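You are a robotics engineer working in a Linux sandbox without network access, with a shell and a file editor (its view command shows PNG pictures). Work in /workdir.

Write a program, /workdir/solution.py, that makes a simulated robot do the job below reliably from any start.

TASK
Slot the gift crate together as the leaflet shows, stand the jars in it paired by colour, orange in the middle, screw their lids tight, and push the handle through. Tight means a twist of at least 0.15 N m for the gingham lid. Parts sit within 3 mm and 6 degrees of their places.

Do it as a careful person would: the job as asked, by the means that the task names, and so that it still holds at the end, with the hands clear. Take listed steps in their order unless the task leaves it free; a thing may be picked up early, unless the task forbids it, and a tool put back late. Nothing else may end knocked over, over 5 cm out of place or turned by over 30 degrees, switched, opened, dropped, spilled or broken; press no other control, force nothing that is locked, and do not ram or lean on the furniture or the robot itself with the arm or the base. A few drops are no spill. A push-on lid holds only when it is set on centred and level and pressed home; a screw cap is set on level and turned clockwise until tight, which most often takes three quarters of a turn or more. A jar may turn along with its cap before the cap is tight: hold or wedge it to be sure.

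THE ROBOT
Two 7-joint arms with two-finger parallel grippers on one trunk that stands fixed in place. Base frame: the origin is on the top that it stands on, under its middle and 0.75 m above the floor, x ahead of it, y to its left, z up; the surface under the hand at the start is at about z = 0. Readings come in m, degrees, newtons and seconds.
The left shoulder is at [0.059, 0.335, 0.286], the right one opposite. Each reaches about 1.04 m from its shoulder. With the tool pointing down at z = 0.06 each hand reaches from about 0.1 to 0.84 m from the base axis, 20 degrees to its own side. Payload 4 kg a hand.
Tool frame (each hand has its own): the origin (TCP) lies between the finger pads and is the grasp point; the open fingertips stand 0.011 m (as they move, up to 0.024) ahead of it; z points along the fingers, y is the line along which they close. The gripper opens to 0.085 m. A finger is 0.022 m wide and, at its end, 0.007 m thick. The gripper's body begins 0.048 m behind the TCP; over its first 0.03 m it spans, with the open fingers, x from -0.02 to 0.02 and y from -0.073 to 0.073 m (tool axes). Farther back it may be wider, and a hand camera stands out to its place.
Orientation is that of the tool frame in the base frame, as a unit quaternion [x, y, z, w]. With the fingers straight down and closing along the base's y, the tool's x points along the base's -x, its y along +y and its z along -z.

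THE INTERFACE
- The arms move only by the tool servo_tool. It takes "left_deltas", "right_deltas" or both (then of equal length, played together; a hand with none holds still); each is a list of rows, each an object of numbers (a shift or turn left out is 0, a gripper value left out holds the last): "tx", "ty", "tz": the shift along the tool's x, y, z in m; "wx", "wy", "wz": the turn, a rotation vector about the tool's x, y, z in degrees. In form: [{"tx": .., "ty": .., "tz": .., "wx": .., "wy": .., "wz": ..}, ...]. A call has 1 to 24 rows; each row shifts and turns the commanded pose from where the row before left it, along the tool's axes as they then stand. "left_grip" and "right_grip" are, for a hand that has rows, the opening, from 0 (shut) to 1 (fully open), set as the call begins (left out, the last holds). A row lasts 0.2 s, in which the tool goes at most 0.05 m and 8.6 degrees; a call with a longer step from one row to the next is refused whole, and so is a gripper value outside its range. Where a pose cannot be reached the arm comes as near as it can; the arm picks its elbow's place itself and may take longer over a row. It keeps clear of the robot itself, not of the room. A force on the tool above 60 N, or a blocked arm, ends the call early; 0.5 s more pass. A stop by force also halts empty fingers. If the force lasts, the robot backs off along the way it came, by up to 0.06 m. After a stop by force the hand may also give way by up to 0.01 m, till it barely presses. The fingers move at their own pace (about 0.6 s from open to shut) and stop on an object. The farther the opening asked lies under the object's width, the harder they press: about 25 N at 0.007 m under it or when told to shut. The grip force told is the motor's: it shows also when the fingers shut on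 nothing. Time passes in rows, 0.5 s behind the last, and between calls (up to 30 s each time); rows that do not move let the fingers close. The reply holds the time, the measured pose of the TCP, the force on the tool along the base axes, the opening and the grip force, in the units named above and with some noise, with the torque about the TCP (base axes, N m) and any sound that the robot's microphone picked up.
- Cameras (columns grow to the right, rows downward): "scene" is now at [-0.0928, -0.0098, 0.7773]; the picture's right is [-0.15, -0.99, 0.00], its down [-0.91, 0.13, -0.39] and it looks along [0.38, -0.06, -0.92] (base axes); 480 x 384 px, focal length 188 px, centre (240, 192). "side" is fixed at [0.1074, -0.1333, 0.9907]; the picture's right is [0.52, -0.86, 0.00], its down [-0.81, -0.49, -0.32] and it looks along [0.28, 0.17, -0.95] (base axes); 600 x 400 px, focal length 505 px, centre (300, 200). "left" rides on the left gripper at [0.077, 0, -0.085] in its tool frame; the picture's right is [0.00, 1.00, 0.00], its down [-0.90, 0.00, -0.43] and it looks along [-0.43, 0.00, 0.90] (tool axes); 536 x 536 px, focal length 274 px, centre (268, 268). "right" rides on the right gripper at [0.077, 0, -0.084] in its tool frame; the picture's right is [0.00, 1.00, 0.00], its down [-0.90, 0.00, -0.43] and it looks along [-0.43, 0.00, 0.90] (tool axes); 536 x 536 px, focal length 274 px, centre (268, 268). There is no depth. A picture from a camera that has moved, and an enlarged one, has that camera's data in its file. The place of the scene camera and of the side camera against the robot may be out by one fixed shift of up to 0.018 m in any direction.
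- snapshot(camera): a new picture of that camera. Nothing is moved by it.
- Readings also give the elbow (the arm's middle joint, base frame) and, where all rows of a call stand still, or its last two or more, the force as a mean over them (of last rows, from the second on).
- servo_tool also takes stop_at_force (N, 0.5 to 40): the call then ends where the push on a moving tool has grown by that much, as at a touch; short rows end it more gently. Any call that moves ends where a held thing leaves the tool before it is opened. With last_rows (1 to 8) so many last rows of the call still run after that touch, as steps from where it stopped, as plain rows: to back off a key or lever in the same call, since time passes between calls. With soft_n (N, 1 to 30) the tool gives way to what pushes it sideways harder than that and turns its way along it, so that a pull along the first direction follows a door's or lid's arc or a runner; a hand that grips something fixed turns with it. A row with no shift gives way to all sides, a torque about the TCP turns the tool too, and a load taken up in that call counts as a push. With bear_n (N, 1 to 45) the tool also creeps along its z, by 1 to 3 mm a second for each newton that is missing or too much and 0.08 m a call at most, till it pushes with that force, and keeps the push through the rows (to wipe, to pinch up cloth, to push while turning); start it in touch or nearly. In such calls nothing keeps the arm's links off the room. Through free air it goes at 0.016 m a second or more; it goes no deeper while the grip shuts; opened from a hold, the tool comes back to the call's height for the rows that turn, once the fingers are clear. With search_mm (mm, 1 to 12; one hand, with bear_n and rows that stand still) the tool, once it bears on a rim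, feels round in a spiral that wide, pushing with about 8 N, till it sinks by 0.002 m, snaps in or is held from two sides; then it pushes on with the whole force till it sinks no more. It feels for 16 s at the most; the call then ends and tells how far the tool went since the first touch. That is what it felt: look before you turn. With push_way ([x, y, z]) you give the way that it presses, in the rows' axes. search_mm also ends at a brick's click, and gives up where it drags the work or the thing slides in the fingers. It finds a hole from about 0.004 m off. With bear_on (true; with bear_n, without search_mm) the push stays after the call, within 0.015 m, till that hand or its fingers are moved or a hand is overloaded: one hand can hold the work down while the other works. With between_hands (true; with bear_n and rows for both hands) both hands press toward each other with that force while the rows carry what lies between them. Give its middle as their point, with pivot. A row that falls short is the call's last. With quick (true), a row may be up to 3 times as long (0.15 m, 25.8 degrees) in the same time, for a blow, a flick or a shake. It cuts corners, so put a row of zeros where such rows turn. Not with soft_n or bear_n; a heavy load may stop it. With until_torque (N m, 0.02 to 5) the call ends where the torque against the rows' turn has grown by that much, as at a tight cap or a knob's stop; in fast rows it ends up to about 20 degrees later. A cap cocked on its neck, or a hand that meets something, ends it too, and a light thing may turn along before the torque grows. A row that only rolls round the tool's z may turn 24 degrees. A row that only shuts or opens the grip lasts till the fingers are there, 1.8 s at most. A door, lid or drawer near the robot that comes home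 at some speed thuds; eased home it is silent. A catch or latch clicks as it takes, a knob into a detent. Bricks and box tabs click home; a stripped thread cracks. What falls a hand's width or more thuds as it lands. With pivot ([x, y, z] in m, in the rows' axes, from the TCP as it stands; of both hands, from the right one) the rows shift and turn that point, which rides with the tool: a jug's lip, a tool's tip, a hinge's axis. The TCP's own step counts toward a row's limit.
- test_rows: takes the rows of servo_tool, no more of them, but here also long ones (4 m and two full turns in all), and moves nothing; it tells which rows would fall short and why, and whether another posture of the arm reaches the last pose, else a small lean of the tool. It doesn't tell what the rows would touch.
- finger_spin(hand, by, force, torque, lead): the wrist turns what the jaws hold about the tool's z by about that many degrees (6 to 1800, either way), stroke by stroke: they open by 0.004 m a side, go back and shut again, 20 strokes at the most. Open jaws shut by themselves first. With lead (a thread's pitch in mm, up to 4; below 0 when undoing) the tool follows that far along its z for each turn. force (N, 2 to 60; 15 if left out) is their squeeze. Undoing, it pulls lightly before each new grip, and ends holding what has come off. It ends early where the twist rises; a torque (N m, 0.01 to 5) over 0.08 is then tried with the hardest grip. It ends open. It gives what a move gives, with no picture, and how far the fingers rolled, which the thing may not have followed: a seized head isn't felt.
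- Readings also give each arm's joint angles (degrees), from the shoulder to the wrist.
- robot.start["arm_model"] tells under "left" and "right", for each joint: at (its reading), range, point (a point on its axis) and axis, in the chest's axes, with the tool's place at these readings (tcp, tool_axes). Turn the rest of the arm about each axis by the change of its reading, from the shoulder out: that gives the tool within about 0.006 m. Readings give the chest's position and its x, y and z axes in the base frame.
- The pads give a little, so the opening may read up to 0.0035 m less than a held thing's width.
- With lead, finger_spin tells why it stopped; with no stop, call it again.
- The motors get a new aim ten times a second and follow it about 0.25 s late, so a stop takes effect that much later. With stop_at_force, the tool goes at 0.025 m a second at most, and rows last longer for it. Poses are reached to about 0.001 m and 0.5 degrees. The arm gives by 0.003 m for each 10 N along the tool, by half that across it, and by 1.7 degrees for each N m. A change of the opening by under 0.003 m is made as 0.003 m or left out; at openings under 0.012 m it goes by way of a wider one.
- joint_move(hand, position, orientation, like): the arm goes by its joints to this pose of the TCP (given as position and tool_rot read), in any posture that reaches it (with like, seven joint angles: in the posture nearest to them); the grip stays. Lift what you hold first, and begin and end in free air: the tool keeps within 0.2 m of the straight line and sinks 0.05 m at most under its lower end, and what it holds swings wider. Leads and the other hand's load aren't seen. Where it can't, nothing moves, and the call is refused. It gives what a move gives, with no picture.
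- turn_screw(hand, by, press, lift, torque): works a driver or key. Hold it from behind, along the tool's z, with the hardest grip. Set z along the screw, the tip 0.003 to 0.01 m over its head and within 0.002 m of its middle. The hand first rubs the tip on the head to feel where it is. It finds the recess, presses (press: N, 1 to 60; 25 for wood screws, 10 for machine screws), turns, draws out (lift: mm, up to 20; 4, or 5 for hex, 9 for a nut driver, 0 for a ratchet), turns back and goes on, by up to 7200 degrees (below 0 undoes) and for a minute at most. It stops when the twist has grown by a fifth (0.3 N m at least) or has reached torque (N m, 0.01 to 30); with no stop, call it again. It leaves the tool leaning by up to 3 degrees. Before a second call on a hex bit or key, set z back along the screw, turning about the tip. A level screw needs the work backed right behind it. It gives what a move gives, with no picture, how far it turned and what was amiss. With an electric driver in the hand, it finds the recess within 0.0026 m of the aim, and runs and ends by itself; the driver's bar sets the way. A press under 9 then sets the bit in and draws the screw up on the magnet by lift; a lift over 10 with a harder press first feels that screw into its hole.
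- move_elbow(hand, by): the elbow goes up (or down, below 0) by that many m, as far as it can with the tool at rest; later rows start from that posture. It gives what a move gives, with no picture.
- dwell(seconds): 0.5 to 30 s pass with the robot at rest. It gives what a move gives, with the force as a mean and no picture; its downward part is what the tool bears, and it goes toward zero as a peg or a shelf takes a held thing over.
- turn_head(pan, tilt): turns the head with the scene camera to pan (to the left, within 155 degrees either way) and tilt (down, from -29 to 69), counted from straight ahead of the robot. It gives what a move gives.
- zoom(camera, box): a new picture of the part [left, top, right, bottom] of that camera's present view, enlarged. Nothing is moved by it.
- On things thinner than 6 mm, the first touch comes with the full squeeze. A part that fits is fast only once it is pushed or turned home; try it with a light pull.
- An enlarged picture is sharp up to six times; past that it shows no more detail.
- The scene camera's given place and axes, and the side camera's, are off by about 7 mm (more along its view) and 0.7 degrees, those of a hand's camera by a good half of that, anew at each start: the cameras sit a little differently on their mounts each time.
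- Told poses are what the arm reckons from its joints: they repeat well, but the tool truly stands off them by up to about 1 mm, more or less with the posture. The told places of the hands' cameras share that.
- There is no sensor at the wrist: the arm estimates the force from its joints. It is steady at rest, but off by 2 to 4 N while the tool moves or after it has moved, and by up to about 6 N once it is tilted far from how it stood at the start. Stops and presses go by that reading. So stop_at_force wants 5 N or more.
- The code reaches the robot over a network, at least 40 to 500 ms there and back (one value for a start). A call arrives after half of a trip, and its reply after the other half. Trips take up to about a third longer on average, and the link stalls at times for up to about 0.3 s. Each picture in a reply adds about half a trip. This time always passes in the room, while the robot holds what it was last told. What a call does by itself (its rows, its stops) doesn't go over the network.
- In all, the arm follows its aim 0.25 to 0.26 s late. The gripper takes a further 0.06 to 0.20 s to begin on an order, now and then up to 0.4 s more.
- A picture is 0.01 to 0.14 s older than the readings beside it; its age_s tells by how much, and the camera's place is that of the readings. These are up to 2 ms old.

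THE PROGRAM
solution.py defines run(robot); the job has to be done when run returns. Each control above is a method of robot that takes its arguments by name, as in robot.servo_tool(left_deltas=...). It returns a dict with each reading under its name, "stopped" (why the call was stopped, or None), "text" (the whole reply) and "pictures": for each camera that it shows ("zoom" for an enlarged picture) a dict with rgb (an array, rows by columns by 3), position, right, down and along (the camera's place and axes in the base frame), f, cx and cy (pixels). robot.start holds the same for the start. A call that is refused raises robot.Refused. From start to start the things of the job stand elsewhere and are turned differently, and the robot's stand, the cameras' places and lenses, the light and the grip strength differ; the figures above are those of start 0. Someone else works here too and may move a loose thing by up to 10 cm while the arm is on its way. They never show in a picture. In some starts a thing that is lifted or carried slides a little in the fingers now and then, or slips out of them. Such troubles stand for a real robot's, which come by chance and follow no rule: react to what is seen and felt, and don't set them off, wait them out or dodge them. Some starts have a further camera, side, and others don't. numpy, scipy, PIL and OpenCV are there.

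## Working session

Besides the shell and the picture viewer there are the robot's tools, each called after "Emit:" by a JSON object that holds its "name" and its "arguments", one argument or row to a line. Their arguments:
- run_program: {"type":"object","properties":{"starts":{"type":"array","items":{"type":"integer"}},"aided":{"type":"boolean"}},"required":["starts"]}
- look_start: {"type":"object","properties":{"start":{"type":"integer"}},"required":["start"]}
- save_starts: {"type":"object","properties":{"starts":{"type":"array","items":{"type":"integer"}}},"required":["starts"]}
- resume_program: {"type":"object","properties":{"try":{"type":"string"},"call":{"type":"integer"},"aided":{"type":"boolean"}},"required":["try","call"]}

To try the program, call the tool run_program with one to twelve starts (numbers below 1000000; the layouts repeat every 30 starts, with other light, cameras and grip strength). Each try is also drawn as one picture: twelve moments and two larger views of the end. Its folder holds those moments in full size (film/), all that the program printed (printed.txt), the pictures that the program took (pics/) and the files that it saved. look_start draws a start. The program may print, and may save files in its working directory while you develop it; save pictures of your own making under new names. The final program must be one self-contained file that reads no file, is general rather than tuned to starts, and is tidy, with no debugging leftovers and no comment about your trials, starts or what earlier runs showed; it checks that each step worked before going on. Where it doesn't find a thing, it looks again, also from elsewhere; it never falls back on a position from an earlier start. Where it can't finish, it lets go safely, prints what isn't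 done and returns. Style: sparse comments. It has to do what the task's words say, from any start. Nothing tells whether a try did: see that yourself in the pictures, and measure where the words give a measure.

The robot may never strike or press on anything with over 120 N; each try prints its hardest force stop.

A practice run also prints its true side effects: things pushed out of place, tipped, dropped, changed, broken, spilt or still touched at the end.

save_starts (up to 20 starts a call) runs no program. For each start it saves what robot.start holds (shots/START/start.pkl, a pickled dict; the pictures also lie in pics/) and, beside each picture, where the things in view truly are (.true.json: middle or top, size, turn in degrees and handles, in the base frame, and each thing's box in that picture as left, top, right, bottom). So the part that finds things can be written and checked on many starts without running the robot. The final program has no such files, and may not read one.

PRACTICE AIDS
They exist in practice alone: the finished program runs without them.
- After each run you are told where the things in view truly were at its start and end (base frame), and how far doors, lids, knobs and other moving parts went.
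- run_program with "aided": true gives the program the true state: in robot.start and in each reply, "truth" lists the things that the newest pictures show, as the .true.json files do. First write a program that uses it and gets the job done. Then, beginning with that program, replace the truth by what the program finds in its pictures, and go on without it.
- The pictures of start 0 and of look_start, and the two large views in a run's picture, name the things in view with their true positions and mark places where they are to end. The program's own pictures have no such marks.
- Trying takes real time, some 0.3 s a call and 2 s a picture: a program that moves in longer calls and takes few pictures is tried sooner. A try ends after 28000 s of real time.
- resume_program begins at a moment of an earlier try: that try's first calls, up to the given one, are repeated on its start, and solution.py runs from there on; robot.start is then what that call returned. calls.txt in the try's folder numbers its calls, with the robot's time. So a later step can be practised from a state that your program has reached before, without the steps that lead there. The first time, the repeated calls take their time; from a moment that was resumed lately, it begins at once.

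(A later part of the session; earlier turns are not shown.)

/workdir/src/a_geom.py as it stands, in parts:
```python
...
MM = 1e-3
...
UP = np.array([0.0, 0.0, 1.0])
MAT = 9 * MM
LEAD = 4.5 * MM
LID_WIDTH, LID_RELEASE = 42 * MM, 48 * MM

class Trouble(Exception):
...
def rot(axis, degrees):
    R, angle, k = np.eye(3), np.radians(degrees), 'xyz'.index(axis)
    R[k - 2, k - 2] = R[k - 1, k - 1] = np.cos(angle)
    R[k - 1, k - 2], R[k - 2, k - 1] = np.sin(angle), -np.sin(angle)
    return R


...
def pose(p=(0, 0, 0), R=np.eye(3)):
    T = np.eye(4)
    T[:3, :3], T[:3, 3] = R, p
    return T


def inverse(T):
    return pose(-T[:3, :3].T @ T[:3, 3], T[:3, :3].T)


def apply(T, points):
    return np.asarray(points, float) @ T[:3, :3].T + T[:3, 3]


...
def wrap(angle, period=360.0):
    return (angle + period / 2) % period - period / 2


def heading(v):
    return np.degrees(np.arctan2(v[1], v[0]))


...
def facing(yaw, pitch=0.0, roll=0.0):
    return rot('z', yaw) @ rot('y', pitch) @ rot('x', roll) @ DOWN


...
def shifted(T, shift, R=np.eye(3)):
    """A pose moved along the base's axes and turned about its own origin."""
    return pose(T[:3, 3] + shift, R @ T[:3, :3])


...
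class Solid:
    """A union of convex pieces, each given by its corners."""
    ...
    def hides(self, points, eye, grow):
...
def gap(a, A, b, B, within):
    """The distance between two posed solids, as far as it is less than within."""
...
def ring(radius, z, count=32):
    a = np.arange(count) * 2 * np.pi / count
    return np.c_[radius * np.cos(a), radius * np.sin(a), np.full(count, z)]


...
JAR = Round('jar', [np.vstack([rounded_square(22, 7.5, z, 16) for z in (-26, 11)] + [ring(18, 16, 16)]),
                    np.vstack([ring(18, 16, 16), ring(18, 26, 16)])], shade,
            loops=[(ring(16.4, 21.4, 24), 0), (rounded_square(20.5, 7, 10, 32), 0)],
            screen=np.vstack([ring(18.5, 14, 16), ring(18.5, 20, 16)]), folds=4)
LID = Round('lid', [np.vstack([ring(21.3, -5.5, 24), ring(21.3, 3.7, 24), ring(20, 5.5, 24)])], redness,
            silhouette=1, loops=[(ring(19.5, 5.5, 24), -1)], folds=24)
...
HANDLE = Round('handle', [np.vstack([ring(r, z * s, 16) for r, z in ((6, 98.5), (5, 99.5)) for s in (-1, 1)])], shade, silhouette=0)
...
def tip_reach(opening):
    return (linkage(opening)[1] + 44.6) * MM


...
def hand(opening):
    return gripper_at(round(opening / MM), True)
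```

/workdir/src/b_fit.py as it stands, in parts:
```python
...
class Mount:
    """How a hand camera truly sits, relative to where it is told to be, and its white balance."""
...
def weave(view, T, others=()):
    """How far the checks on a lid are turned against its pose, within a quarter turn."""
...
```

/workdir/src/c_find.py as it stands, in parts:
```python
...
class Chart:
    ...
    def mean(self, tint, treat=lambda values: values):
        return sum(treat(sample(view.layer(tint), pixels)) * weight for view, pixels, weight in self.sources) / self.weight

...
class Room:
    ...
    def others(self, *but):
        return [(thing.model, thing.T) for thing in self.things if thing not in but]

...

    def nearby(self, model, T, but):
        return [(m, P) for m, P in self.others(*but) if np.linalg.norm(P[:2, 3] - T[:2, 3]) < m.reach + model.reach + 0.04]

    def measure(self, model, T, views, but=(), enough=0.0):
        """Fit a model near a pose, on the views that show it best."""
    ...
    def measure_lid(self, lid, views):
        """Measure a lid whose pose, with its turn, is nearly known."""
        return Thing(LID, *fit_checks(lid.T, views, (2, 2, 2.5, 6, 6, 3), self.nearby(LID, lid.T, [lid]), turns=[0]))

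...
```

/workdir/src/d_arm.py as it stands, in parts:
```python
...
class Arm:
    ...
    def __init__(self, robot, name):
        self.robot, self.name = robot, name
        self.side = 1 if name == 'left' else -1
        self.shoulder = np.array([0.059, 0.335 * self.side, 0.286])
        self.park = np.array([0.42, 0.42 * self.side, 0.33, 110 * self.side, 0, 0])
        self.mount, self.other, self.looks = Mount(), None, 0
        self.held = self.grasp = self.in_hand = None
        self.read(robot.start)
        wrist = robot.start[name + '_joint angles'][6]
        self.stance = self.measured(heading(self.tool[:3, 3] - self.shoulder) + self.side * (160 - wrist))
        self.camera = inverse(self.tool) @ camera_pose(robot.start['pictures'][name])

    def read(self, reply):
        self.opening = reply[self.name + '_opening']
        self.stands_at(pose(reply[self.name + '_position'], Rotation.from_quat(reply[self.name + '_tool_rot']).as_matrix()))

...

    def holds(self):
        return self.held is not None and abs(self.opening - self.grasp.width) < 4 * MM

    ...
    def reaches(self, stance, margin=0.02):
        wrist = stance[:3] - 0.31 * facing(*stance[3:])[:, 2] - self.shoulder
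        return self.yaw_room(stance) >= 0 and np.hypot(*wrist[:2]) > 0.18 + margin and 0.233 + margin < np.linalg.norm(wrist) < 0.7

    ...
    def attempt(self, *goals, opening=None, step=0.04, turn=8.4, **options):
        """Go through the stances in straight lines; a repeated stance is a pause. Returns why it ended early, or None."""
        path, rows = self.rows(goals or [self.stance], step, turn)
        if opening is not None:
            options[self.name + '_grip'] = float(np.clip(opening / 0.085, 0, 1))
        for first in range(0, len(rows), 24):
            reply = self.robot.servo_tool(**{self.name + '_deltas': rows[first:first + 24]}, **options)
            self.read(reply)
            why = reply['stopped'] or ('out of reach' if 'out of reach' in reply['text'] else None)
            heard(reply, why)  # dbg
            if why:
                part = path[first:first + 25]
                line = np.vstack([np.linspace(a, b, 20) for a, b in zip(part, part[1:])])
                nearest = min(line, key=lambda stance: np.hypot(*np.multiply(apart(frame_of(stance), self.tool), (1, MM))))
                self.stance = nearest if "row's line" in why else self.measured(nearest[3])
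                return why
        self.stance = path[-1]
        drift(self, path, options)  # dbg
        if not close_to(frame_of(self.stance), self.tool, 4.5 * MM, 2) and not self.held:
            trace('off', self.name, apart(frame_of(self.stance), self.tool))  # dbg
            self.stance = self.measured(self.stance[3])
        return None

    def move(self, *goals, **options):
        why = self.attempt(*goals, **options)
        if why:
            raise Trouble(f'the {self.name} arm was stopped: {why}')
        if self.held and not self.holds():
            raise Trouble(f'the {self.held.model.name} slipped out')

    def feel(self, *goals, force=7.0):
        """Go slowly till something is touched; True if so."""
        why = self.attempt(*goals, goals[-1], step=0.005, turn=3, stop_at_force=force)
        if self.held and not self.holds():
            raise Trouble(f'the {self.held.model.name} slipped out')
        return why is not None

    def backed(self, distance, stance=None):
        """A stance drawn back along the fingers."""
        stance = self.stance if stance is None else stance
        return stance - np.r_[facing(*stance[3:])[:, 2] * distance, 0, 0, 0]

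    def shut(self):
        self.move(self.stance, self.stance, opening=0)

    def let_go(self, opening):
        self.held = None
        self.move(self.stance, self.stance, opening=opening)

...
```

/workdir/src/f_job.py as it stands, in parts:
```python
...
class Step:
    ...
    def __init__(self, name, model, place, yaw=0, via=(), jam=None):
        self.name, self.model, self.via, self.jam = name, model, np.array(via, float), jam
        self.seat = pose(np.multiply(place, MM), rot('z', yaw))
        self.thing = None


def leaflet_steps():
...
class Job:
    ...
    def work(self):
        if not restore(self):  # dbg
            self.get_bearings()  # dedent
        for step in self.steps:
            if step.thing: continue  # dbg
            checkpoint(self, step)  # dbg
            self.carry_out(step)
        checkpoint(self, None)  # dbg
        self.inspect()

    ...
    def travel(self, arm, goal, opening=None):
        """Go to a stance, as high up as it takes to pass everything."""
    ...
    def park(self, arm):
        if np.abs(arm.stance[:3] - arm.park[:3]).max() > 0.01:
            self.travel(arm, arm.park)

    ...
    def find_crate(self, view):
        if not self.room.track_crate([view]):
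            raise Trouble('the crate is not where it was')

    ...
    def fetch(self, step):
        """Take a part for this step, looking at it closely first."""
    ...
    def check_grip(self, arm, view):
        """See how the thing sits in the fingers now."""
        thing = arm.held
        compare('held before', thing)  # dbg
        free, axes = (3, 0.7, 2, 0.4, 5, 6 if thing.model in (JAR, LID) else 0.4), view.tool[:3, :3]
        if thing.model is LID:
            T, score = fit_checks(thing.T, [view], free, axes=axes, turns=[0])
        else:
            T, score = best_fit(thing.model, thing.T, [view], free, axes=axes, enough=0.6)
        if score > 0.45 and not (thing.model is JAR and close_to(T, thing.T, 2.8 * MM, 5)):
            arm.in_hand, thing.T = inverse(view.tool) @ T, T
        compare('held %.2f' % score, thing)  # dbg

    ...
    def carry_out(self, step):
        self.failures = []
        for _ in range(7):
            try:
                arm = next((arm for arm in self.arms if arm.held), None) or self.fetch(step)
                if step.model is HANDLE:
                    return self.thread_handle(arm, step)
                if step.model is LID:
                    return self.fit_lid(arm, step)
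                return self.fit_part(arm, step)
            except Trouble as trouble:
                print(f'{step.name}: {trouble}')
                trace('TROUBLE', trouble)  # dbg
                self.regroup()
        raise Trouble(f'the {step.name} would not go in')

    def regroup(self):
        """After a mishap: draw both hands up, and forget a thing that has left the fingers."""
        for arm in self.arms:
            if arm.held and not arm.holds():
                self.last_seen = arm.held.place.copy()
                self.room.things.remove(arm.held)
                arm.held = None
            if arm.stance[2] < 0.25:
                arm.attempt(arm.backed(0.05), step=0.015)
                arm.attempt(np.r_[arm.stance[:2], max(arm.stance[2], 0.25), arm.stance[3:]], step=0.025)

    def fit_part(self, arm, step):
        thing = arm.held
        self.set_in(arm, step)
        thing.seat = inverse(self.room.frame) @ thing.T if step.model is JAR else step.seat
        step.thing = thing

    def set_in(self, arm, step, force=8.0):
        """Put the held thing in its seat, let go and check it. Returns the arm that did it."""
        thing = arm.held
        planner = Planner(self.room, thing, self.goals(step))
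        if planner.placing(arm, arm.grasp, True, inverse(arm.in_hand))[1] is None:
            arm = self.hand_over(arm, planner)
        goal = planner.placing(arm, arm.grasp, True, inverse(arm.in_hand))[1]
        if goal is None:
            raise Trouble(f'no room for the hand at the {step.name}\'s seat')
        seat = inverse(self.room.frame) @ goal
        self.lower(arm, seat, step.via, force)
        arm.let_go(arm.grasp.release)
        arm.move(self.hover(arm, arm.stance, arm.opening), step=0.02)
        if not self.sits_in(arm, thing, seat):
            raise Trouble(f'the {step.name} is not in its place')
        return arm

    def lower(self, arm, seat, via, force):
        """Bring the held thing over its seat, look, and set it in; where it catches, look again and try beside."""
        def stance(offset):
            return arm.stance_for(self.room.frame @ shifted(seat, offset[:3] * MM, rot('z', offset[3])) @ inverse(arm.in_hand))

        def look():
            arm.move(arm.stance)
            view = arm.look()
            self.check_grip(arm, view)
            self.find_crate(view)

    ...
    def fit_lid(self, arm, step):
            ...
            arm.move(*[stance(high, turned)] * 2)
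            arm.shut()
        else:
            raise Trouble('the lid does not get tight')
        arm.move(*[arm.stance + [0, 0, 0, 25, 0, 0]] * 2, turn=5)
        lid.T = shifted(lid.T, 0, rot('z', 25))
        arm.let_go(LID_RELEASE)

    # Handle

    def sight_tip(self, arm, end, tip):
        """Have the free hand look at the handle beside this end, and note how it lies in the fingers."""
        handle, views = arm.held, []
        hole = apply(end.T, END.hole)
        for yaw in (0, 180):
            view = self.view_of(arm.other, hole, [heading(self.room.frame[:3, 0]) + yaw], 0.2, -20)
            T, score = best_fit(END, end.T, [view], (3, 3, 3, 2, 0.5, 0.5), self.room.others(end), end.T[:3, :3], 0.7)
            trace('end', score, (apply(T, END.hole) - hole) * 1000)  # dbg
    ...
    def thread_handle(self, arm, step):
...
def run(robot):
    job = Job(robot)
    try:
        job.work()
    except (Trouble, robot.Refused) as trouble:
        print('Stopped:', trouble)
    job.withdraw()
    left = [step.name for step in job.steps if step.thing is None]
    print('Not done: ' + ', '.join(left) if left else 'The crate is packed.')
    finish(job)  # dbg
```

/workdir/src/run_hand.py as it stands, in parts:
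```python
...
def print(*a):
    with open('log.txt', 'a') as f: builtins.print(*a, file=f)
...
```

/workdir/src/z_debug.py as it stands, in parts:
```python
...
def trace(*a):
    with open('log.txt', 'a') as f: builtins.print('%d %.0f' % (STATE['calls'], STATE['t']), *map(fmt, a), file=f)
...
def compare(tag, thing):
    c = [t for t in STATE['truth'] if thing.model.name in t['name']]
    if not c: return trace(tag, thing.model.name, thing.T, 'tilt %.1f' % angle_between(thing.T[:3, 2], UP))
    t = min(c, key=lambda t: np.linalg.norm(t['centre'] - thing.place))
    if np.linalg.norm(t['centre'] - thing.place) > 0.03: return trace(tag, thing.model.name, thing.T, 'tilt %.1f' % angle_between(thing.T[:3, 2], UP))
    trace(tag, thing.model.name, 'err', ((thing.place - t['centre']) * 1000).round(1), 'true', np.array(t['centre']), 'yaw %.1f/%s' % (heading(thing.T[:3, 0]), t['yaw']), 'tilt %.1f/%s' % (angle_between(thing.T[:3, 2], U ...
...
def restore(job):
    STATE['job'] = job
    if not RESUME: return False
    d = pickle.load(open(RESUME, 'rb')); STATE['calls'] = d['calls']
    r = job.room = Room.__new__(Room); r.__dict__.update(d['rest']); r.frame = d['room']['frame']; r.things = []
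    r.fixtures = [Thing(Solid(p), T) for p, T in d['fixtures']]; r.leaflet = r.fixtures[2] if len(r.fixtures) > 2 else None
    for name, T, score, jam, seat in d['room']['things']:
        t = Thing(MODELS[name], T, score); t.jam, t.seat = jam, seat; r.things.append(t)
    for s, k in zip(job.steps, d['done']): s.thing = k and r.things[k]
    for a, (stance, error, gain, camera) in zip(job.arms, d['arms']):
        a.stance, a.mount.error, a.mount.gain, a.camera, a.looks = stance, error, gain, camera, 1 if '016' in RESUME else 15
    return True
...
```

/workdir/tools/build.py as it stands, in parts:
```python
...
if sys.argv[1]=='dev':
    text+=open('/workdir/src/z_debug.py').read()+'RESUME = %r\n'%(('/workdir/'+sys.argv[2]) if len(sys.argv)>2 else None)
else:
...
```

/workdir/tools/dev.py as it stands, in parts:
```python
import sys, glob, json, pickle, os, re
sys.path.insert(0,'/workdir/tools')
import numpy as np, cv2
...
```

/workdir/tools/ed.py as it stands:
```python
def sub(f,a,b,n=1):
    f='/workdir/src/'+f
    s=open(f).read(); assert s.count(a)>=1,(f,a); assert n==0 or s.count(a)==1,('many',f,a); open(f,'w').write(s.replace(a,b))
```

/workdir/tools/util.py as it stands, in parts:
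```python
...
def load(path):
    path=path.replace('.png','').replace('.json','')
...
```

View /workdir/start0/pics/000_side.png

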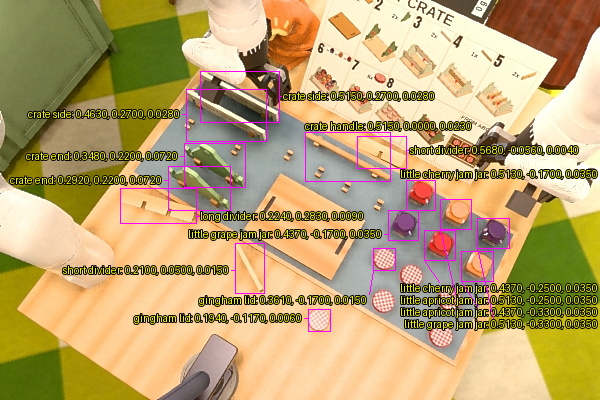

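```bash
cd /workdir; ls runs | tr '\n' ' '; ls runs/018_start4; head -60 runs/018_start4/log.txt | tail -1; grep -n "step 13" -A75 runs/018_start4/log.txt | cut -c1-200; ls v tools
```

```text
003_start4 004_start4 005_start4 006_start0 006_start13 006_start14 006_start19 007_start4 008_start4 009_start4 010_start4 011_start4 012_start30 012_start31 012_start37 012_start42 012_start43 012_start44 012_start45 012_start49 012_start53 012_start57 013_start4 014_start4 015_start4 016_start4 017_start4 018_start4 019_start4 calls.txt
drift.txt
film
film.png
log.txt
looks.pkl
pics
printed.txt
solution.py
state10.pkl
state11.pkl
state12.pkl
state13.pkl
state14.pkl
state7.pkl
state8.pkl
state9.pkl
278 530 plan jar 1.862 (right [  0.5335  -0.2382   0.0748 -67.2042   0.      -0.    ] 0.05)
146:369 689 === step 13 lid on a cherry jar real 157
147-369 689 plan lid 43.94 (right [   0.3606   -0.1544    0.0375 -119.1011    0.        0.    ] 0.056)
148-372 696 settle lid 0.9658 0.8389 0.00263
149-372 696 seen lid err [-0.2  0.6 -0.5] true [ 0.36  -0.155  0.015] yaw 0.2/-143.0 tilt 0.0/0
150-372 696 plan lid 3.937 (right [   0.3598   -0.1544    0.0375 -239.7685   -0.        0.    ] 0.056)
151-376 706 seen lid err [-0.2  0.6 -0.4] true [ 0.36  -0.155  0.015] yaw 1.7/-143.0 tilt 17.2/0
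152-376 706 plan lid 17.66 (left [  0.3598  -0.1536   0.0387 197.7596  26.1068   2.2383] 0.056)
153-377 706 test left left hand would fall short: row 4, 5, 6, 7, 8 (row 4: the arm would meet the other arm; short by 0.047 m and 7.0 degrees; no clear posture reaches the last pose from here; it doe
154-377 706 plan lid 18.13 (right [   0.3531   -0.1557    0.0366 -162.6067   17.1132    2.103 ] 0.056)
155-380 717 settle lid 0.9669 0.8701 0.002176
156-380 717 settle lid 0.1021 0.1021 -0.001561
157-380 717 settle lid 0.03095 0.03095 0
158-380 717 settle lid 0.03509 0.03509 0
159-380 717 settle lid 0.02778 0.02778 -0.002311
160-380 717 seen lid err [ 1.7  2.  -0.5] true [ 0.36  -0.155  0.015] yaw -0.0/-143.0 tilt 0.0/0
161-380 717 plan lid 3.937 (right [   0.3617   -0.153     0.0375 -120.0222   -0.       -0.    ] 0.056)
162-383 723 seen lid err [ 1.1  1.9 -1.1] true [ 0.36  -0.155  0.015] yaw 1.7/-143.0 tilt 11.2/0
163-383 723 plan lid 13.64 (right [   0.3619   -0.1487    0.0364 -103.1226  -11.2339    0.5342] 0.056)
164-386 730 settle lid 0.436 0.3954 0.0005045
165-386 730 settle lid 0.5059 0.5153 0.0006446
166-386 730 settle lid 0.06184 0.03646 -0.01198
167-386 730 settle lid 0.03125 0.03333 0.004189
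168-386 730 settle lid 0.05357 0.05324 -6.745e-05
169-386 730 settle lid 0.5612 0.5185 0.0007165
170-386 730 seen lid err [ 0.5  1.5 -0.5] true [ 0.36  -0.155  0.015] yaw 0.3/-143.0 tilt 0.0/0
171-386 730 plan lid 3.937 (right [   0.3605   -0.1535    0.0375 -239.7106   -0.       -0.    ] 0.056)
172-390 741 settle lid 0.4549 0.4205 -0.001226
173-390 741 settle lid 0.5652 0.4275 0.001763
174-390 741 settle lid 0.02936 0.02936 0
175-390 741 settle lid 0.03131 0.03145 1.335e-05
176-390 741 settle lid 0.05325 0.05325 0
177-390 741 settle lid 0.5653 0.434 0.001771
178-390 741 seen lid err [ 1.6 -0.3 -0.5] true [ 0.36  -0.155  0.015] yaw 1.6/-143.0 tilt 0.0/0
179-390 741 plan lid 3.937 (right [   0.3616   -0.1553    0.0375 -253.4152   -0.       -0.    ] 0.056)
180-394 751 grip lid 0.0416 0.042
181-400 762 held before lid err [-0.3  1.1  1.4] true [0.368 0.044 0.147] yaw -179.8/35.0 tilt 0.2/0
182-400 762 held 0.50 lid err [-0.9  2.2  1.5] true [0.368 0.044 0.147] yaw -179.8/35.0 tilt 1.5/0
183-400 762 crate 0.8703 [340.9  -0.1   0.9] y0.33
184-403 766 held before lid err [-0.9  2.   1.3] true [0.37  0.043 0.108] yaw -179.5/36.0 tilt 0.6/2
185-403 766 held 0.41 lid err [-0.9  2.   1.3] true [0.37  0.043 0.108] yaw -179.5/36.0 tilt 0.6/2
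186-403 766 crate 0.84 [340.9   0.2   0.6] y0.36
187-405 771   .. stopped in row 10 (right hand): the force on the tool changed by as much as was asked; the commanded pose now lies on the row's line, as far along as the tool g 
188-405 771 lowered 0 0 0.0003495
189-405 771 lowered lid err [-1.5  2.3  1.2] true [0.369 0.054 0.073] yaw -179.5/36.0 tilt 0.7/1
190-409 775 crate 0.8866 [340.8  -0.1   0.8] y0.37
191-409 775 placed 0.81 lid err [-0.4  2.5  0.7] true [0.369 0.053 0.073] yaw -179.8/36.0 tilt 8.6/0
192-409 775 placed [ 0.0103 -0.8135 -0.3458] (0.000884 8.212)
193-409 775 spans ((-258 -234) (-99 -54))
194-415 786 stroke 41 28 28 0.0416
195-415 786 stroke lid err [0.6 1.5 1.7] true [0.368 0.054 0.072] yaw -179.8/-5.0 tilt 8.6/0
196-420 795 stroke 41 41 69 0.0416
197-420 795 stroke lid err [0.6 1.5 1.7] true [0.368 0.054 0.072] yaw -179.8/-46.0 tilt 8.6/0
198-425 804 stroke 41 41 110 0.0416
199-425 804 stroke lid err [0.6 0.5 1.7] true [0.368 0.055 0.072] yaw -179.8/-87.0 tilt 8.6/0
200-430 813 stroke 41 41 151 0.0424
201-430 813 stroke lid err [0.6 0.5 2.7] true [0.368 0.055 0.071] yaw -179.8/-128.0 tilt 8.6/0
202-435 822 stroke 41 41 192 0.0416
203-435 822 stroke lid err [0.6 0.5 2.7] true [0.368 0.055 0.071] yaw -179.8/-168.0 tilt 8.6/0
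204-440 831 stroke 41 4 196 0.0412
205-440 831 stroke lid err [0.6 0.5 2.7] true [0.368 0.055 0.071] yaw -179.8/-173.0 tilt 8.6/1
206-445 838 crate 0.8083 [341.1   0.4   0.8] y0.24
207-445 838 screwed 0.81 lid err [-0.7  2.8  1.2] true [0.369 0.054 0.071] yaw -179.8/-149.0 tilt 7.1/0
208-445 838 jar jar err [0.  2.7 0. ] true [0.369 0.054 0.047] yaw -1.3/-94.0 tilt 0.1/0
209-445 838 === step 14 lid on a cherry jar real 285
210-445 838 plan lid 48.11 (right [   0.3575   -0.2556    0.0374 -123.7016   -9.        0.    ] 0.056)
211-448 845 settle lid 0.9652 0.8895 0.0022
212-448 845 seen lid err [164.9 -72.9   8.5] true [ 0.196 -0.176  0.006] yaw -3.7/12.0 tilt 0.0/0
213-448 845 settle lid 0.6578 0.5947 0.00248
214-448 845 settle lid 0.6706 0.5792 0.001838
215-448 845 plan lid 8.106 (right [  0.3604  -0.2562   0.0374 -93.7133  -9.      -0.    ] 0.056)
216-451 851 settle lid 0.6217 0.5509 0.0003304
217-451 851 seen lid err [165.2 -72.7   8.5] true [ 0.196 -0.176  0.006] yaw -14.8/12.0 tilt 0.0/0
218-451 851 plan lid 8.106 (right [   0.3594   -0.2558    0.0374 -104.8274   -9.        0.    ] 0.056)
219-455 862 grip lid 0.0412 0.042
220-460 870 held before lid err [-56.2  -7.1  77.5] true [0.369 0.054 0.071] yaw -29.6/-149.0 tilt 0.5/0
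221-460 870 held 0.45 lid err [-56.1  -6.4  77. ] true [0.369 0.054 0.071] yaw -29.6/-149.0 tilt 0.3/0
tools:
build.py
calib.py
calib2.py
colstat.py
cover.py
det.py
det10.sh
dev.py
dims.py
ed.py
lidv.py
mont.py
off.py
t1.py
t2.py
util.py

v:
a.png
a.txt
b.png
b.txt
calib.pkl
calib2.pkl
m.png
m0.png
m1.png
m30.png
m44.png
```

```bash
cd /workdir; cat > /tmp/e1.py <<'EOF'
import sys; sys.path.insert(0,'/workdir/tools')
from ed import sub
s=open('/workdir/src/f_job.py').read()
a=s.index('    # Lids\n'); b=s.index('    # Handle\n')
new='''    # Lids

    def jar_under(self, step):
        return min((s.thing for s in self.steps if s.model is JAR), key=lambda jar: np.linalg.norm(jar.seat[:2, 3] - step.seat[:2, 3]))

    def stroke_range(self, arm, lid, jar):
        """The widest yaws between which the open hand can sweep round a lid with the lid in view."""
        place, top = lid.place + UP * (tip_reach(LID_WIDTH) - 1 * MM), lid.place + UP * LID.height / 2
        around = self.room.nearby(Solid([ring(0.06, 0, 4) + [[0, 0, 0]] * 3 + [[0, 0, 0.01]]]), lid.T, [lid, jar])

        def fits(yaw):
            tool = pose(place, facing(yaw))
            eye = apply(tool, arm.camera[:3, 3])
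            return arm.reaches(np.r_[place, yaw, 0, 0], 0) and all(
                gap(hand(LID_RELEASE), tool, model, T, 1 * MM) > 0.3 * MM
                and not model.hides(apply(inverse(T), [top]), apply(inverse(T), eye), 2 * MM)[0] for model, T in around)

        yaws = heading(place - arm.shoulder) + arm.side * 160 + np.arange(-150, 151, 3)
        spans = np.flatnonzero(np.diff(np.r_[0, [fits(yaw) for yaw in yaws], 0])).reshape(-1, 2)
        trace('spans', arm.name, [(yaws[a].round(), yaws[b - 1].round()) for a, b in spans])  # dbg
        if not len(spans):
            return 0.0, 0.0
        first, last = max(spans, key=lambda span: min(span[1] - span[0], 23) - abs(span.mean() - 50) / 100)
        middle, half = (yaws[first] + yaws[last - 1]) / 2, min((yaws[last - 1] - yaws[first]) / 2 - 2, 31)
        return middle - half, middle + half

    def take_lid(self, arm, lid, yaw):
        """Look at a lid that sits on its jar and shut the fingers round it."""
        def stance(rise=0.0):
            height = (self.room.frame @ lid.seat)[2, 3] + 0.5 * MM + tip_reach(LID_WIDTH)
            return np.r_[lid.place[:2], height + rise, yaw, 0, 0]

        self.travel(arm, stance(0.045), LID_WIDTH + 0.009)
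        view = arm.look()
        self.find_crate(view)
        seen = self.room.measure_lid(lid, [view])
        compare('lid before %.2f' % seen.score, seen)  # dbg
        if seen.score > 0.45:
            lid.T = pose([*seen.place[:2], lid.place[2]], rot('z', heading(seen.T[:3, 0])))
            lid.seat = inverse(self.room.frame) @ lid.T
        arm.move(stance(0.02), step=0.02)
        if arm.feel(stance()) and arm.tool[2, 3] > stance(1 * MM)[2]:
            raise Trouble('the fingers do not get round the lid')
        arm.shut()

    def tighten(self, step):
        lid, jar = step.thing, self.jar_under(step)
        ranges = {arm: self.stroke_range(arm, lid, jar) for arm in self.arms}
        arm = max(self.arms, key=lambda arm: np.ptp(ranges[arm]) + 12 * (not arm.parked()))
        low, high = ranges[arm]
        if high - low < 18:
            raise Trouble('no room to turn the lid')
        self.park(arm.other)
        self.take_lid(arm, lid, high)
        self.screw(arm, step, low, high)
        arm.move(*[arm.stance + [0, 0, 0, 25, 0, 0]] * 3, turn=5)
        lid.seat = lid.seat @ pose(R=rot('z', 25))
        arm.let_go(LID_RELEASE)
        arm.move(arm.backed(0.045), step=0.02)
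        arm.move(arm.stance)
        view = arm.look()
        self.find_crate(view)
        seen = self.room.measure_lid(lid, [view])
        compare('screwed %.2f' % seen.score, seen)  # dbg
        seen = self.room.measure(JAR, jar.T, [view], [jar])
        compare('jar %.2f' % seen.score, seen)  # dbg

    def screw(self, arm, step, low, high):
        """Turn the lid stroke by stroke till the jar is wedged in its cell and the fingers slip round the lid."""
        lid, span = step.thing, high - low

        def stance(yaw, angle):
            sunk = min(step.turned + angle, THREAD) - min(step.turned, THREAD)
            return np.r_[arm.stance[:3] - UP * LEAD * sunk / 360, yaw, 0, 0]

        def checks():
            angle = weave(arm.look(free=False), pose(lid.place), self.room.nearby(LID, lid.T, [lid]))
            if angle is None or not -3.5 * MM < arm.opening - LID_WIDTH < 2 * MM:
                raise Trouble('the lid is not between the fingers')
            return angle

        before = checks()
        for _ in range(20):
            slack = arm.twist
            arm.move(*[stance(low, span)] * 3, turn=5)
            now = checks()
            went = span / 2 + wrap(before - now - span / 2, 90)
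            lid.seat = shifted(lid.seat, (stance(low, went) - arm.stance)[:3], rot('z', -went))
            lid.T, before, step.turned = self.room.frame @ lid.seat, now, step.turned + went
            trace('stroke', span, went, step.turned, arm.opening, 'twist', slack, arm.twist); compare('stroke', lid)  # dbg
            if went < 8:
                return
            arm.let_go(LID_RELEASE)
            arm.move(*[stance(high, 0)] * 2)
            arm.shut()
        raise Trouble('the lid does not get tight')

'''
new=new.replace("self.room.nearby(Solid([ring(0.06, 0, 4) + [[0, 0, 0]] * 3 + [[0, 0, 0.01]]]), lid.T, [lid, jar])","self.room.nearby(LID, lid.T, [lid, jar], 0.1)")
open('/workdir/src/f_job.py','w').write(s[:a]+new+s[b:])
sub('c_find.py','''    def nearby(self, model, T, but):
        return [(m, P) for m, P in self.others(*but) if np.linalg.norm(P[:2, 3] - T[:2, 3]) < m.reach + model.reach + 0.04]''','''    def nearby(self, model, T, but, within=0.04):
        return [(m, P) for m, P in self.others(*but) if np.linalg.norm(P[:2, 3] - T[:2, 3]) < m.reach + model.reach + within]''')
sub('a_geom.py','LEAD = 4.5 * MM\n','LEAD, THREAD = 4.5 * MM, 200\n')
sub('d_arm.py',"""        self.opening = reply[self.name + '_opening']
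""","""        self.opening, self.twist = reply[self.name + '_opening'], reply[self.name + '_torque'][2]
""")
sub('d_arm.py',"""    def holds(self):""","""    def parked(self):
        return np.abs(self.stance[:3] - self.park[:3]).max() < 0.01

    def holds(self):""")
sub('f_job.py',"""        if np.abs(arm.stance[:3] - arm.park[:3]).max() > 0.01:
""","""        if not arm.parked():
""")
sub('f_job.py',"""        self.thing = None

""","""        self.thing, self.turned, self.done = None, 0.0, False

""")
sub('f_job.py',"""                arm = next((arm for arm in self.arms if arm.held), None) or self.fetch(step)
                if step.model is HANDLE:
                    return self.thread_handle(arm, step)
                if step.model is LID:
                    return self.fit_lid(arm, step)
                return self.fit_part(arm, step)
""","""                if step.thing is None:
                    arm = next((arm for arm in self.arms if arm.held), None) or self.fetch(step)
                    (self.thread_handle if step.model is HANDLE else self.fit_part)(arm, step)
                if step.model is LID:
                    self.tighten(step)
                step.done = True
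                return
""")
sub('f_job.py',"""        thing = arm.held
        self.set_in(arm, step)
        thing.seat = inverse(self.room.frame) @ thing.T if step.model is JAR else step.seat
        step.thing = thing

    def set_in(self, arm, step, force=8.0):
        \"\"\"Put the held thing in its seat, let go and check it. Returns the arm that did it.\"\"\"
        thing = arm.held
""","""        \"\"\"Put the held thing in its seat, let go and check it.\"\"\"
        thing = arm.held
        if step.model is LID:
            step.seat[:2, 3] = self.jar_under(step).seat[:2, 3]
""")
sub('f_job.py',"self.lower(arm, seat, step.via, force)","self.lower(arm, seat, step.via, 5.5 if step.model is LID else 8.0)")
sub('f_job.py',"""            raise Trouble(f'the {step.name} is not in its place')
        return arm
""","""            raise Trouble(f'the {step.name} is not in its place')
        self.adopt(step, thing)

    def adopt(self, step, thing):
        \"\"\"Note that a thing is now part of the crate.\"\"\"
        seen = inverse(self.room.frame) @ thing.T
        level = pose([*seen[:2, 3], step.seat[2, 3]], rot('z', heading(seen[:3, 0])))
        step.thing, thing.seat = thing, level if step.model in (JAR, LID) else step.seat
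        thing.T = self.room.frame @ thing.seat
""")
sub('f_job.py',"""            if arm.stance[2] < 0.25:
""","""            if arm.stance[2] < 0.25:
                if not arm.held:
                    arm.attempt(arm.stance, arm.stance, opening=max(arm.asked, arm.opening + 6 * MM * (arm.asked == 0)))
""")
sub('d_arm.py',"""            options[self.name + '_grip'] = float(np.clip(opening / 0.085, 0, 1))
""","""            self.asked, options[self.name + '_grip'] = opening, float(np.clip(opening / 0.085, 0, 1))
""")
sub('d_arm.py',"self.mount, self.other, self.looks = Mount(), None, 0","self.mount, self.other, self.looks, self.asked = Mount(), None, 0, 0.085")
sub('f_job.py',"if step.thing: continue","if step.done: continue")
sub('f_job.py',"for step in job.steps if step.thing is None]","for step in job.steps if not step.done]")
sub('z_debug.py',"s.thing = k and r.things[k]","s.thing = k and r.things[k]; s.done = bool(k)")
EOF
python3 /tmp/e1.py && python3 tools/build.py dev runs/018_start4/state13.pkl
```

```text
1881 lines
```

Emit:
{"name": "resume_program", "arguments": {
  "try": "runs/018_start4",
  "call": 369,
  "aided": true
}}

```text
start 4: the program ran to its end; ended at 932 s after 137 calls; force stops 0; side effects: none; picture: runs/020_start4/film.png
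truly, at the start (base frame, m): crate end middle [0.348, 0.22, 0.072], turned -90.0 degrees; crate side middle [0.515, 0.27, 0.028], turned -90.0 degrees; short divider middle [0.455, 0.07, 0.024], turned -90.0 degrees; crate end middle [0.292, 0.22, 0.072], turned -90.0 degrees; crate side middle [0.463, 0.27, 0.028], turned -90.0 degrees; short divider middle [0.455, -0.07, 0.024], turned -90.0 degrees; long divider middle [0.408, 0.27, 0.024], turned -90.0 degrees; little cherry jam jar middle [0.513, -0.17, 0.035], turned -90.0 degrees; little cherry jam jar middle [0.437, -0.25, 0.035], turned -90.0 degrees; little apricot jam jar middle [0.533, -0.238, 0.035], turned -67.0 degrees; little apricot jam jar middle [0.437, -0.33, 0.035], turned -90.0 degrees; little grape jam jar middle [0.513, -0.33, 0.035], turned -90.0 degrees; little grape jam jar middle [0.437, -0.17, 0.035], turned -90.0 degrees; crate handle middle [0.515, 0.0, 0.023], turned 0.0 degrees; gingham lid middle [0.36, -0.155, 0.015], turned -143.0 degrees; gingham lid middle [0.196, -0.176, 0.006], turned 12.0 degrees
truly, at the end (base frame, m): crate end middle [0.34, -0.084, 0.073], turned 180.0 degrees; crate side middle [0.285, 0.0, 0.04], turned -91.0 degrees; short divider middle [0.341, 0.027, 0.036], turned -3.0 degrees; crate end middle [0.343, 0.084, 0.073], turned 180.0 degrees; crate side middle [0.398, 0.0, 0.04], turned -91.0 degrees; short divider middle [0.342, -0.029, 0.036], turned 180.0 degrees; long divider middle [0.342, -0.001, 0.036], turned 91.0 degrees; little cherry jam jar middle [0.369, 0.054, 0.047], turned -98.0 degrees; little cherry jam jar middle [0.313, 0.056, 0.047], turned -90.0 degrees; little apricot jam jar middle [0.369, -0.002, 0.047], turned -93.0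 degrees; little apricot jam jar middle [0.314, 0.001, 0.047], turned 180.0 degrees; little grape jam jar middle [0.369, -0.057, 0.047], turned 0.0 degrees; little grape jam jar middle [0.313, -0.055, 0.047], turned 89.0 degrees; crate handle middle [0.515, 0.0, 0.023], turned 0.0 degrees; gingham lid middle [0.369, 0.054, 0.071], turned 67.0 degrees; gingham lid middle [0.196, -0.176, 0.006], turned 12.0 degrees
lid on a cherry jar: the left arm was stopped: out of reach
lid on a cherry jar: the left arm was stopped: out of reach
lid on a cherry jar: the left arm was stopped: out of reach
lid on a cherry jar: the left arm was stopped: out of reach
lid on a cherry jar: the left arm was stopped: out of reach
lid on a cherry jar: the left arm was stopped: out of reach
lid on a cherry jar: the left arm was stopped: out of reach
Stopped: the lid on a cherry jar would not go in
Not done: lid on a cherry jar, lid on a apricot jar, lid on a apricot jar, lid on a grape jar, lid on a grape jar, handle
```

```bash
cd /workdir; head -60 runs/020_start4/log.txt | cut -c1-220
```

```text
369 0 === step 13 lid on a cherry jar real 0
369 0 plan lid 43.94 (right [   0.3606   -0.1544    0.0375 -119.1011    0.        0.    ] 0.056)
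372 695 seen lid err [-0.1  0.6 -0.5] true [ 0.36  -0.155  0.015] yaw -53.2/-143.0 tilt 0.0/0
372 695 plan lid 3.937 (right [   0.3599   -0.1544    0.0375 -113.2395    0.       -0.    ] 0.056)
375 700 seen lid err [ 0.   0.8 -0.5] true [ 0.36  -0.155  0.015] yaw -53.2/-143.0 tilt 0.0/0
375 700 plan lid 3.937 (right [   0.36     -0.1542    0.0375 -113.202    -0.        0.    ] 0.056)
379 709 grip lid 0.0412 0.042
384 717 held before lid err [ 0.3 -0.1  2.3] true [0.368 0.046 0.147] yaw -14.9/-105.0 tilt 0.3/0
384 717 held 0.85 lid err [-0.1  0.7  0.6] true [0.368 0.046 0.147] yaw -14.6/-105.0 tilt 0.6/0
384 717 crate 0.8696 [340.9  -0.1   0.9] y0.36
387 720 held before lid err [-0.2  0.9  0.4] true [0.369 0.044 0.109] yaw -14.6/-105.0 tilt 0.6/0
387 720 held 0.79 lid err [-0.2  0.8  0.3] true [0.369 0.044 0.109] yaw -14.6/-105.0 tilt 0.7/0
387 720 crate 0.8353 [340.6   0.1   0.7] y0.35
389 725   .. stopped in row 10 (right hand): the force on the tool changed by as much as was asked; the commanded pose now lies on the row's line, as far along as the tool g 
389 725 lowered 0 0 -0.0009386
389 725 lowered lid err [-0.9  0.6 -0.1] true [0.37  0.056 0.073] yaw -14.6/-105.0 tilt 0.5/0
393 729 crate 0.8754 [340.9   0.1   0.7] y0.35
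393 729 placed 0.80 lid err [-0.4  0.3 -0.4] true [0.37  0.056 0.073] yaw -14.4/-105.0 tilt 0.4/0
393 729 placed [ 0.9156 -0.1303 -1.2771] (0.001577 0.5612)
393 729 spans left ((82 127) (262 268))
393 729 spans right ((-258 -231) (-96 -72))
396 741 crate 0.8783 [341.3  -0.7   0.3] y0.28
396 741 lid before 0.79 lid err [-0.1 -0.1 -0.6] true [0.37  0.056 0.073] yaw -14.7/-105.0 tilt 0.2/0
402 750 stroke 41 40.5 40.5 0.0416 twist 0.05 0.03
402 750 stroke lid err [0.9 0.9 0.2] true [0.369 0.055 0.073] yaw -55.2/-145.0 tilt 0.1/0
407 759 stroke 41 40.5 81 0.0416 twist 0.05 0.07
407 759 stroke lid err [0.9 0.9 0.7] true [0.369 0.055 0.072] yaw -95.7/174.0 tilt 0.1/0
412 768 stroke 41 40.5 121.5 0.0412 twist 0.03 0.09
412 768 stroke lid err [0.9 0.9 0.2] true [0.369 0.055 0.072] yaw -136.2/133.0 tilt 0.2/0
417 777 stroke 41 40.5 162 0.0412 twist -0.01 0.06
417 777 stroke lid err [ 0.9 -0.1  0.7] true [0.369 0.056 0.071] yaw -176.7/93.0 tilt 0.2/0
422 786 stroke 41 40.5 202.5 0.0416 twist 0.07 0.31
422 786 stroke lid err [1.9 0.9 0.2] true [0.368 0.055 0.071] yaw 142.8/52.0 tilt 0.2/0
427 796 stroke 41 9 211.5 0.0412 twist -0.11 0.4
427 796 stroke lid err [0.9 0.9 0.2] true [0.369 0.055 0.071] yaw 133.8/44.0 tilt 0.2/1
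432 805 stroke 41 1.5 213 0.0412 twist 0.17 0.28
432 805 stroke lid err [0.9 1.9 0.2] true [0.369 0.054 0.071] yaw 132.3/42.0 tilt 0.2/1
437 812 crate 0.712 [342.4  -0.7   0.9] y-0.94
437 812 screwed 0.83 lid err [ 0.7  0.5 -1. ] true [0.369 0.054 0.071] yaw 156.6/67.0 tilt 0.6/0
437 812 jar 0.78 jar err [2.9 0.1 0. ] true [0.369 0.054 0.047] yaw -7.1/-98.0 tilt 0.0/0
437 812 === step 14 lid on a cherry jar real 108
437 812 plan lid 48.21 (right [   0.3615   -0.2495    0.0375 -123.7016    0.        0.    ] 0.056)
441 823 seen lid [ 361.1 -249.4   14.5] y0.03 tilt 0.0
441 823 plan lid 8.213 (right [   0.3611   -0.2494    0.0375 -119.965     0.       -0.    ] 0.056)
444 829 seen lid [ 361.3 -249.3   14.5] y0.12 tilt 0.0
444 829 plan lid 8.213 (right [   0.3613   -0.2493    0.0375 -119.8791    0.       -0.    ] 0.056)
448 838 grip lid 0.0412 0.042
453 846 held before lid [315.3  44.8 149.8] y29.01 tilt 0.1
453 846 held 0.79 lid [315.1  45.6 148.2] y28.79 tilt 0.3
453 846 crate 0.8116 [342.    0.8   1.4] y-0.74
456 850 held before lid [314.   47.  109.8] y29.35 tilt 0.6
456 850 held 0.79 lid [314.1  47.1 110. ] y29.34 tilt 0.5
456 850 crate 0.7535 [341.8   1.1   1.4] y-0.67
458 855   .. stopped in row 10 (right hand): the force on the tool changed by as much as was asked; the commanded pose now lies on the row's line, as far along as the tool g 
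458 855 lowered 0 0 0.003983
458 855 lowered lid [314.9  58.1  78.3] y29.37 tilt 0.3
462 858 crate 0.8171 [341.9   0.6   1.4] y-0.68
462 858 placed 0.78 lid [312.8  57.   74.2] y30.48 tilt 1.1
462 858 placed [-1.535  -1.0302 -0.1215] (0.001853 2.005)
462 858 spans left ((49 97) (253 262))
```

```bash
cd /workdir; sed -n 61,80p runs/020_start4/log.txt | cut -c1-420; tail -30 runs/020_start4/drift.txt
```

```text
462 858 spans right ((-106 -82))
465 870 crate 0.7844 [342.1  -0.8   0.7] y-0.88
465 870 lid before 0.86 lid [313.4  55.9  72.2] y30.09 tilt 1.2
466 872   .. out of reach 
466 872 TROUBLE the left arm was stopped: out of reach
469 876 spans left ((52 94) (253 262))
469 876 spans right ((-106 -85))
471 879 crate 0.7675 [341.9  -0.8   0.4] y-0.86
471 879 lid before 0.85 lid [313.1  56.1  71.8] y30.16 tilt 1.0
472 881   .. out of reach 
472 881 TROUBLE the left arm was stopped: out of reach
475 885 spans left ((52 94) (253 262))
475 885 spans right ((-106 -85))
477 887 crate 0.7592 [342.2  -0.7   0.6] y-0.88
477 887 lid before 0.83 lid [313.4  56.   72.1] y30.27 tilt 0.6
478 889   .. out of reach 
478 889 TROUBLE the left arm was stopped: out of reach
481 894 spans left ((52 94) (253 262))
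481 894 spans right ((-106 -85))
483 896 crate 0.7501 [342.   -0.7   0.6] y-0.87
471 l - 0 0 ['look'] [ 0.  -0.1 -0.1  0.  -0.   0. ]
473 l - 2 0 ['left_grip'] [ 0.1 -0.1  0.   0.   0.   0. ]
474 l - 4 50 [] [-0.4 -0.1  0.4 -0.   0.1 -0.1]
475 l - 3 70 [] [-0.8 -0.1  0.3 -0.   0.2 -0.2]
476 l - 6 108 ['left_grip'] [-0.9 -0.2  0.2  0.1  0.3  0. ]
477 l - 0 0 ['look'] [-0.2 -0.1  0.2  0.   0.2  0. ]
479 l - 2 0 ['left_grip'] [-0.5  0.   0.   0.5 -0.   0. ]
480 l - 4 50 [] [-0.5 -0.3  0.5  0.5  0.1 -0.1]
481 l - 3 65 [] [-0.7  0.   0.3  0.5  0.1 -0.1]
482 l - 6 108 ['left_grip'] [-0.2  0.7  0.   0.2 -0.2 -0.2]
483 l - 0 0 ['look'] [-0.1  0.4  0.1  0.1 -0.  -0.1]
485 l - 2 0 ['left_grip'] [ 0.1 -0.4  0.   0.   0.   0. ]
486 l - 4 50 [] [ 0.3 -0.7  0.7 -0.   0.1 -0.1]
487 l - 4 76 [] [-0.   0.1  0.3 -0.2  0.1 -0.1]
488 l - 6 108 ['left_grip'] [-0.5 -0.8  0.4  0.3 -0.   0.2]
489 l - 0 0 ['look'] [-0.  -0.4  0.3  0.1  0.   0. ]
491 l - 2 0 ['left_grip'] [ 0.1  0.1  0.1 -0.   0.1 -0.1]
492 l - 4 50 [] [ 0.5  0.8  0.5 -0.  -0.2 -0.1]
493 l - 3 71 [] [ 0.2  0.8  0.9 -0.  -0.2 -0.1]
494 l - 6 108 ['left_grip'] [ 0.4  0.6  0.4 -0.2 -0.2 -0.4]
495 l - 0 0 ['look'] [ 0.4  0.1  0.3 -0.1 -0.1 -0.2]
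497 l - 2 0 ['left_grip'] [ 0.   0.   0.1  0.1 -0.1 -0.1]
498 l - 4 50 [] [-0.5  0.2  0.3  0.   0.   0. ]
499 l - 3 70 [] [-0.3  0.3  0.2  0.   0.2 -0.2]
500 l - 6 108 ['left_grip'] [-0.7  0.2 -0.2 -0.2  0.3 -0.3]
501 l - 0 0 ['look'] [-0.2 -0.1 -0.  -0.1  0.2 -0.2]
503 l - 2 0 ['left_grip'] [-0.4  0.   1.1  0.1  0.   0. ]
504 l - 4 50 [] [-0.2 -0.2  1.5  0.   0.   0. ]
505 l - 3 66 [] [-0.   0.1  1.3 -0.   0.1 -0.1]
506 l - 15 387 [] [-0.5  0.3  0.5 -0.  -0.2 -0.3]
```

```bash
cd /workdir; sed -n 460,470p runs/020_start4/calls.txt | cut -c1-700; cat tools/t1.py | head -60
```

```text
460 857.5 s servo_tool
461 858.5 s servo_tool
462 858.8 s snapshot
463 864.5 s servo_tool
464 870.1 s servo_tool
465 870.5 s snapshot
466 871.9 s servo_tool
467 873.1 s servo_tool
468 874.7 s servo_tool
469 876.3 s servo_tool
470 878.7 s servo_tool
import sys,time; sys.path.insert(0,'tools'); sys.path.insert(0,'.')
import solution as S, det, dev, pickle, numpy as np
from solution import *
S.trace=lambda *a: print(*map(S.fmt,a))
for name in ('View','Mount'): setattr(dev,name,getattr(S,name))
for n in ('find_base','calibrate','Room'): setattr(det,n,getattr(S,n))
class Rb: pass
for s in map(int,sys.argv[1:]):
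    views,room=det.setup(f'runs/012_start{s}')
    rb=Rb(); rb.start=pickle.load(open(f'shots/{s%30}/start.pkl','rb'))
    job=Job(rb); job.room=room; job.take_stock(views)
    for a in job.arms: a.stance=a.park; a.tool=frame_of(a.park)
    for step in job.steps:
        t0=time.time(); th=job.find(step)[0]
        P=Planner(room,th,job.goals(step),views)
        arm,g=P.choose(job.arms); c,goal=P.placing(arm,g,True)
        if goal is None:
            c,g2=P.partner(arm,g,g.G); print('   handover',c,g.G[:3,3],g2.G[:3,3]); arm=arm.other; g=g2; c,goal=P.placing(arm,g,True)
        print('   put',round(c,1),arm.stance_for(goal@g.G),'%.1fs'%(time.time()-t0))
        if step.model is LID:
            arm.held,arm.grasp,arm.in_hand=th,g,inverse(g.G); job.stroke_range(arm,goal); arm.held=None; goal=shifted(goal,[0,0,-.0025])
        th.T=goal; th.seat=inverse(room.frame)@goal; step.thing=th
```

```bash
cd /workdir; cat > solution.py <<'EOF'
def run(robot):
    s = robot.start
    for n in ('left','right'):
        print(n, s[n+'_joint angles'], s[n+'_elbow'], s[n+'_position'])
    r = robot.test_rows(left_deltas=[dict(tz=0.025)]*3)
    print(r['text'][:900])
    r = robot.servo_tool(left_deltas=[dict(tz=0.02)])
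    print(r['text'][:1500])
    r = robot.move_elbow(hand='left', by=-0.05)
    print(r['text'][:1500])
    r = robot.test_rows(left_deltas=[dict(tz=0.025)]*2)
    print(r['text'][:900])
EOF
python3 - <<'EOF'
import pickle
s=pickle.load(open('/workdir/shots/0/start.pkl','rb'))
for n in ('left','right'):
    m=s['arm_model'][n]
    print(m if not isinstance(m,dict) else {k:v for k,v in m.items()})
EOF
```

```text
{'at': [-9.85, 21.59, -47.77, 92.9, 16.55, 72.88, 139.2], 'range': [[-175.0, 175.0], [-126.0, 126.0], [-175.0, 175.0], [2.0, 145.0], [-175.0, 175.0], [-117.0, 117.0], [-175.0, 175.0]], 'point': [[0.06, 0.33, -0.1283], [0.0591, 0.3353, 0.0], [0.1343, 0.3548, 0.1957], [0.207, 0.3631, 0.393], [0.3541, 0.2279, 0.3335], [0.4306, 0.1615, 0.3023], [0.4305, 0.1613, 0.1349]], 'axis': [[0.0, 0.0, -1.0], [-0.1711, 0.9853, 0.0], [0.3626, 0.063, 0.9298], [0.5634, 0.78, -0.2725], [0.7231, -0.625, -0.294], [0.6539, 0.7566, -0.0002], [0.0001, -0.0004, -1.0]], 'slides': [False, False, False, False, False, False, False], 'tcp': [0.4305, 0.1613, -0.0072], 'tool_axes': [[-1.0, 0.0005, -0.0001], [0.0005, 1.0, -0.0004], [0.0001, -0.0004, -1.0]]}
{'at': [-35.87, 33.63, -77.63, 83.48, 32.76, 88.63, 139.75], 'range': [[-175.0, 175.0], [-126.0, 126.0], [-175.0, 175.0], [2.0, 145.0], [-175.0, 175.0], [-117.0, 117.0], [-175.0, 175.0]], 'point': [[0.06, -0.33, -0.1283], [0.0569, -0.3344, 0.0], [0.1475, -0.4078, 0.1752], [0.2386, -0.4719, 0.3538], [0.3942, -0.3331, 0.3524], [0.4749, -0.2646, 0.3499], [0.4749, -0.2644, 0.1825]], 'axis': [[0.0, 0.0, 1.0], [0.5859, 0.8104, 0.0], [-0.4488, 0.3245, -0.8326], [-0.5336, 0.6501, 0.541], [-0.7631, -0.6458, 0.0234], [-0.646, 0.7633, -0.0001], [-0.0004, -0.0002, 1.0]], 'slides': [False, False, False, False, False, False, False], 'tcp': [0.475, -0.2644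, 0.0404], 'tool_axes': [[-1.0, 0.0002, -0.0004], [0.0002, 1.0, 0.0002], [0.0004, 0.0002, -1.0]]}
```

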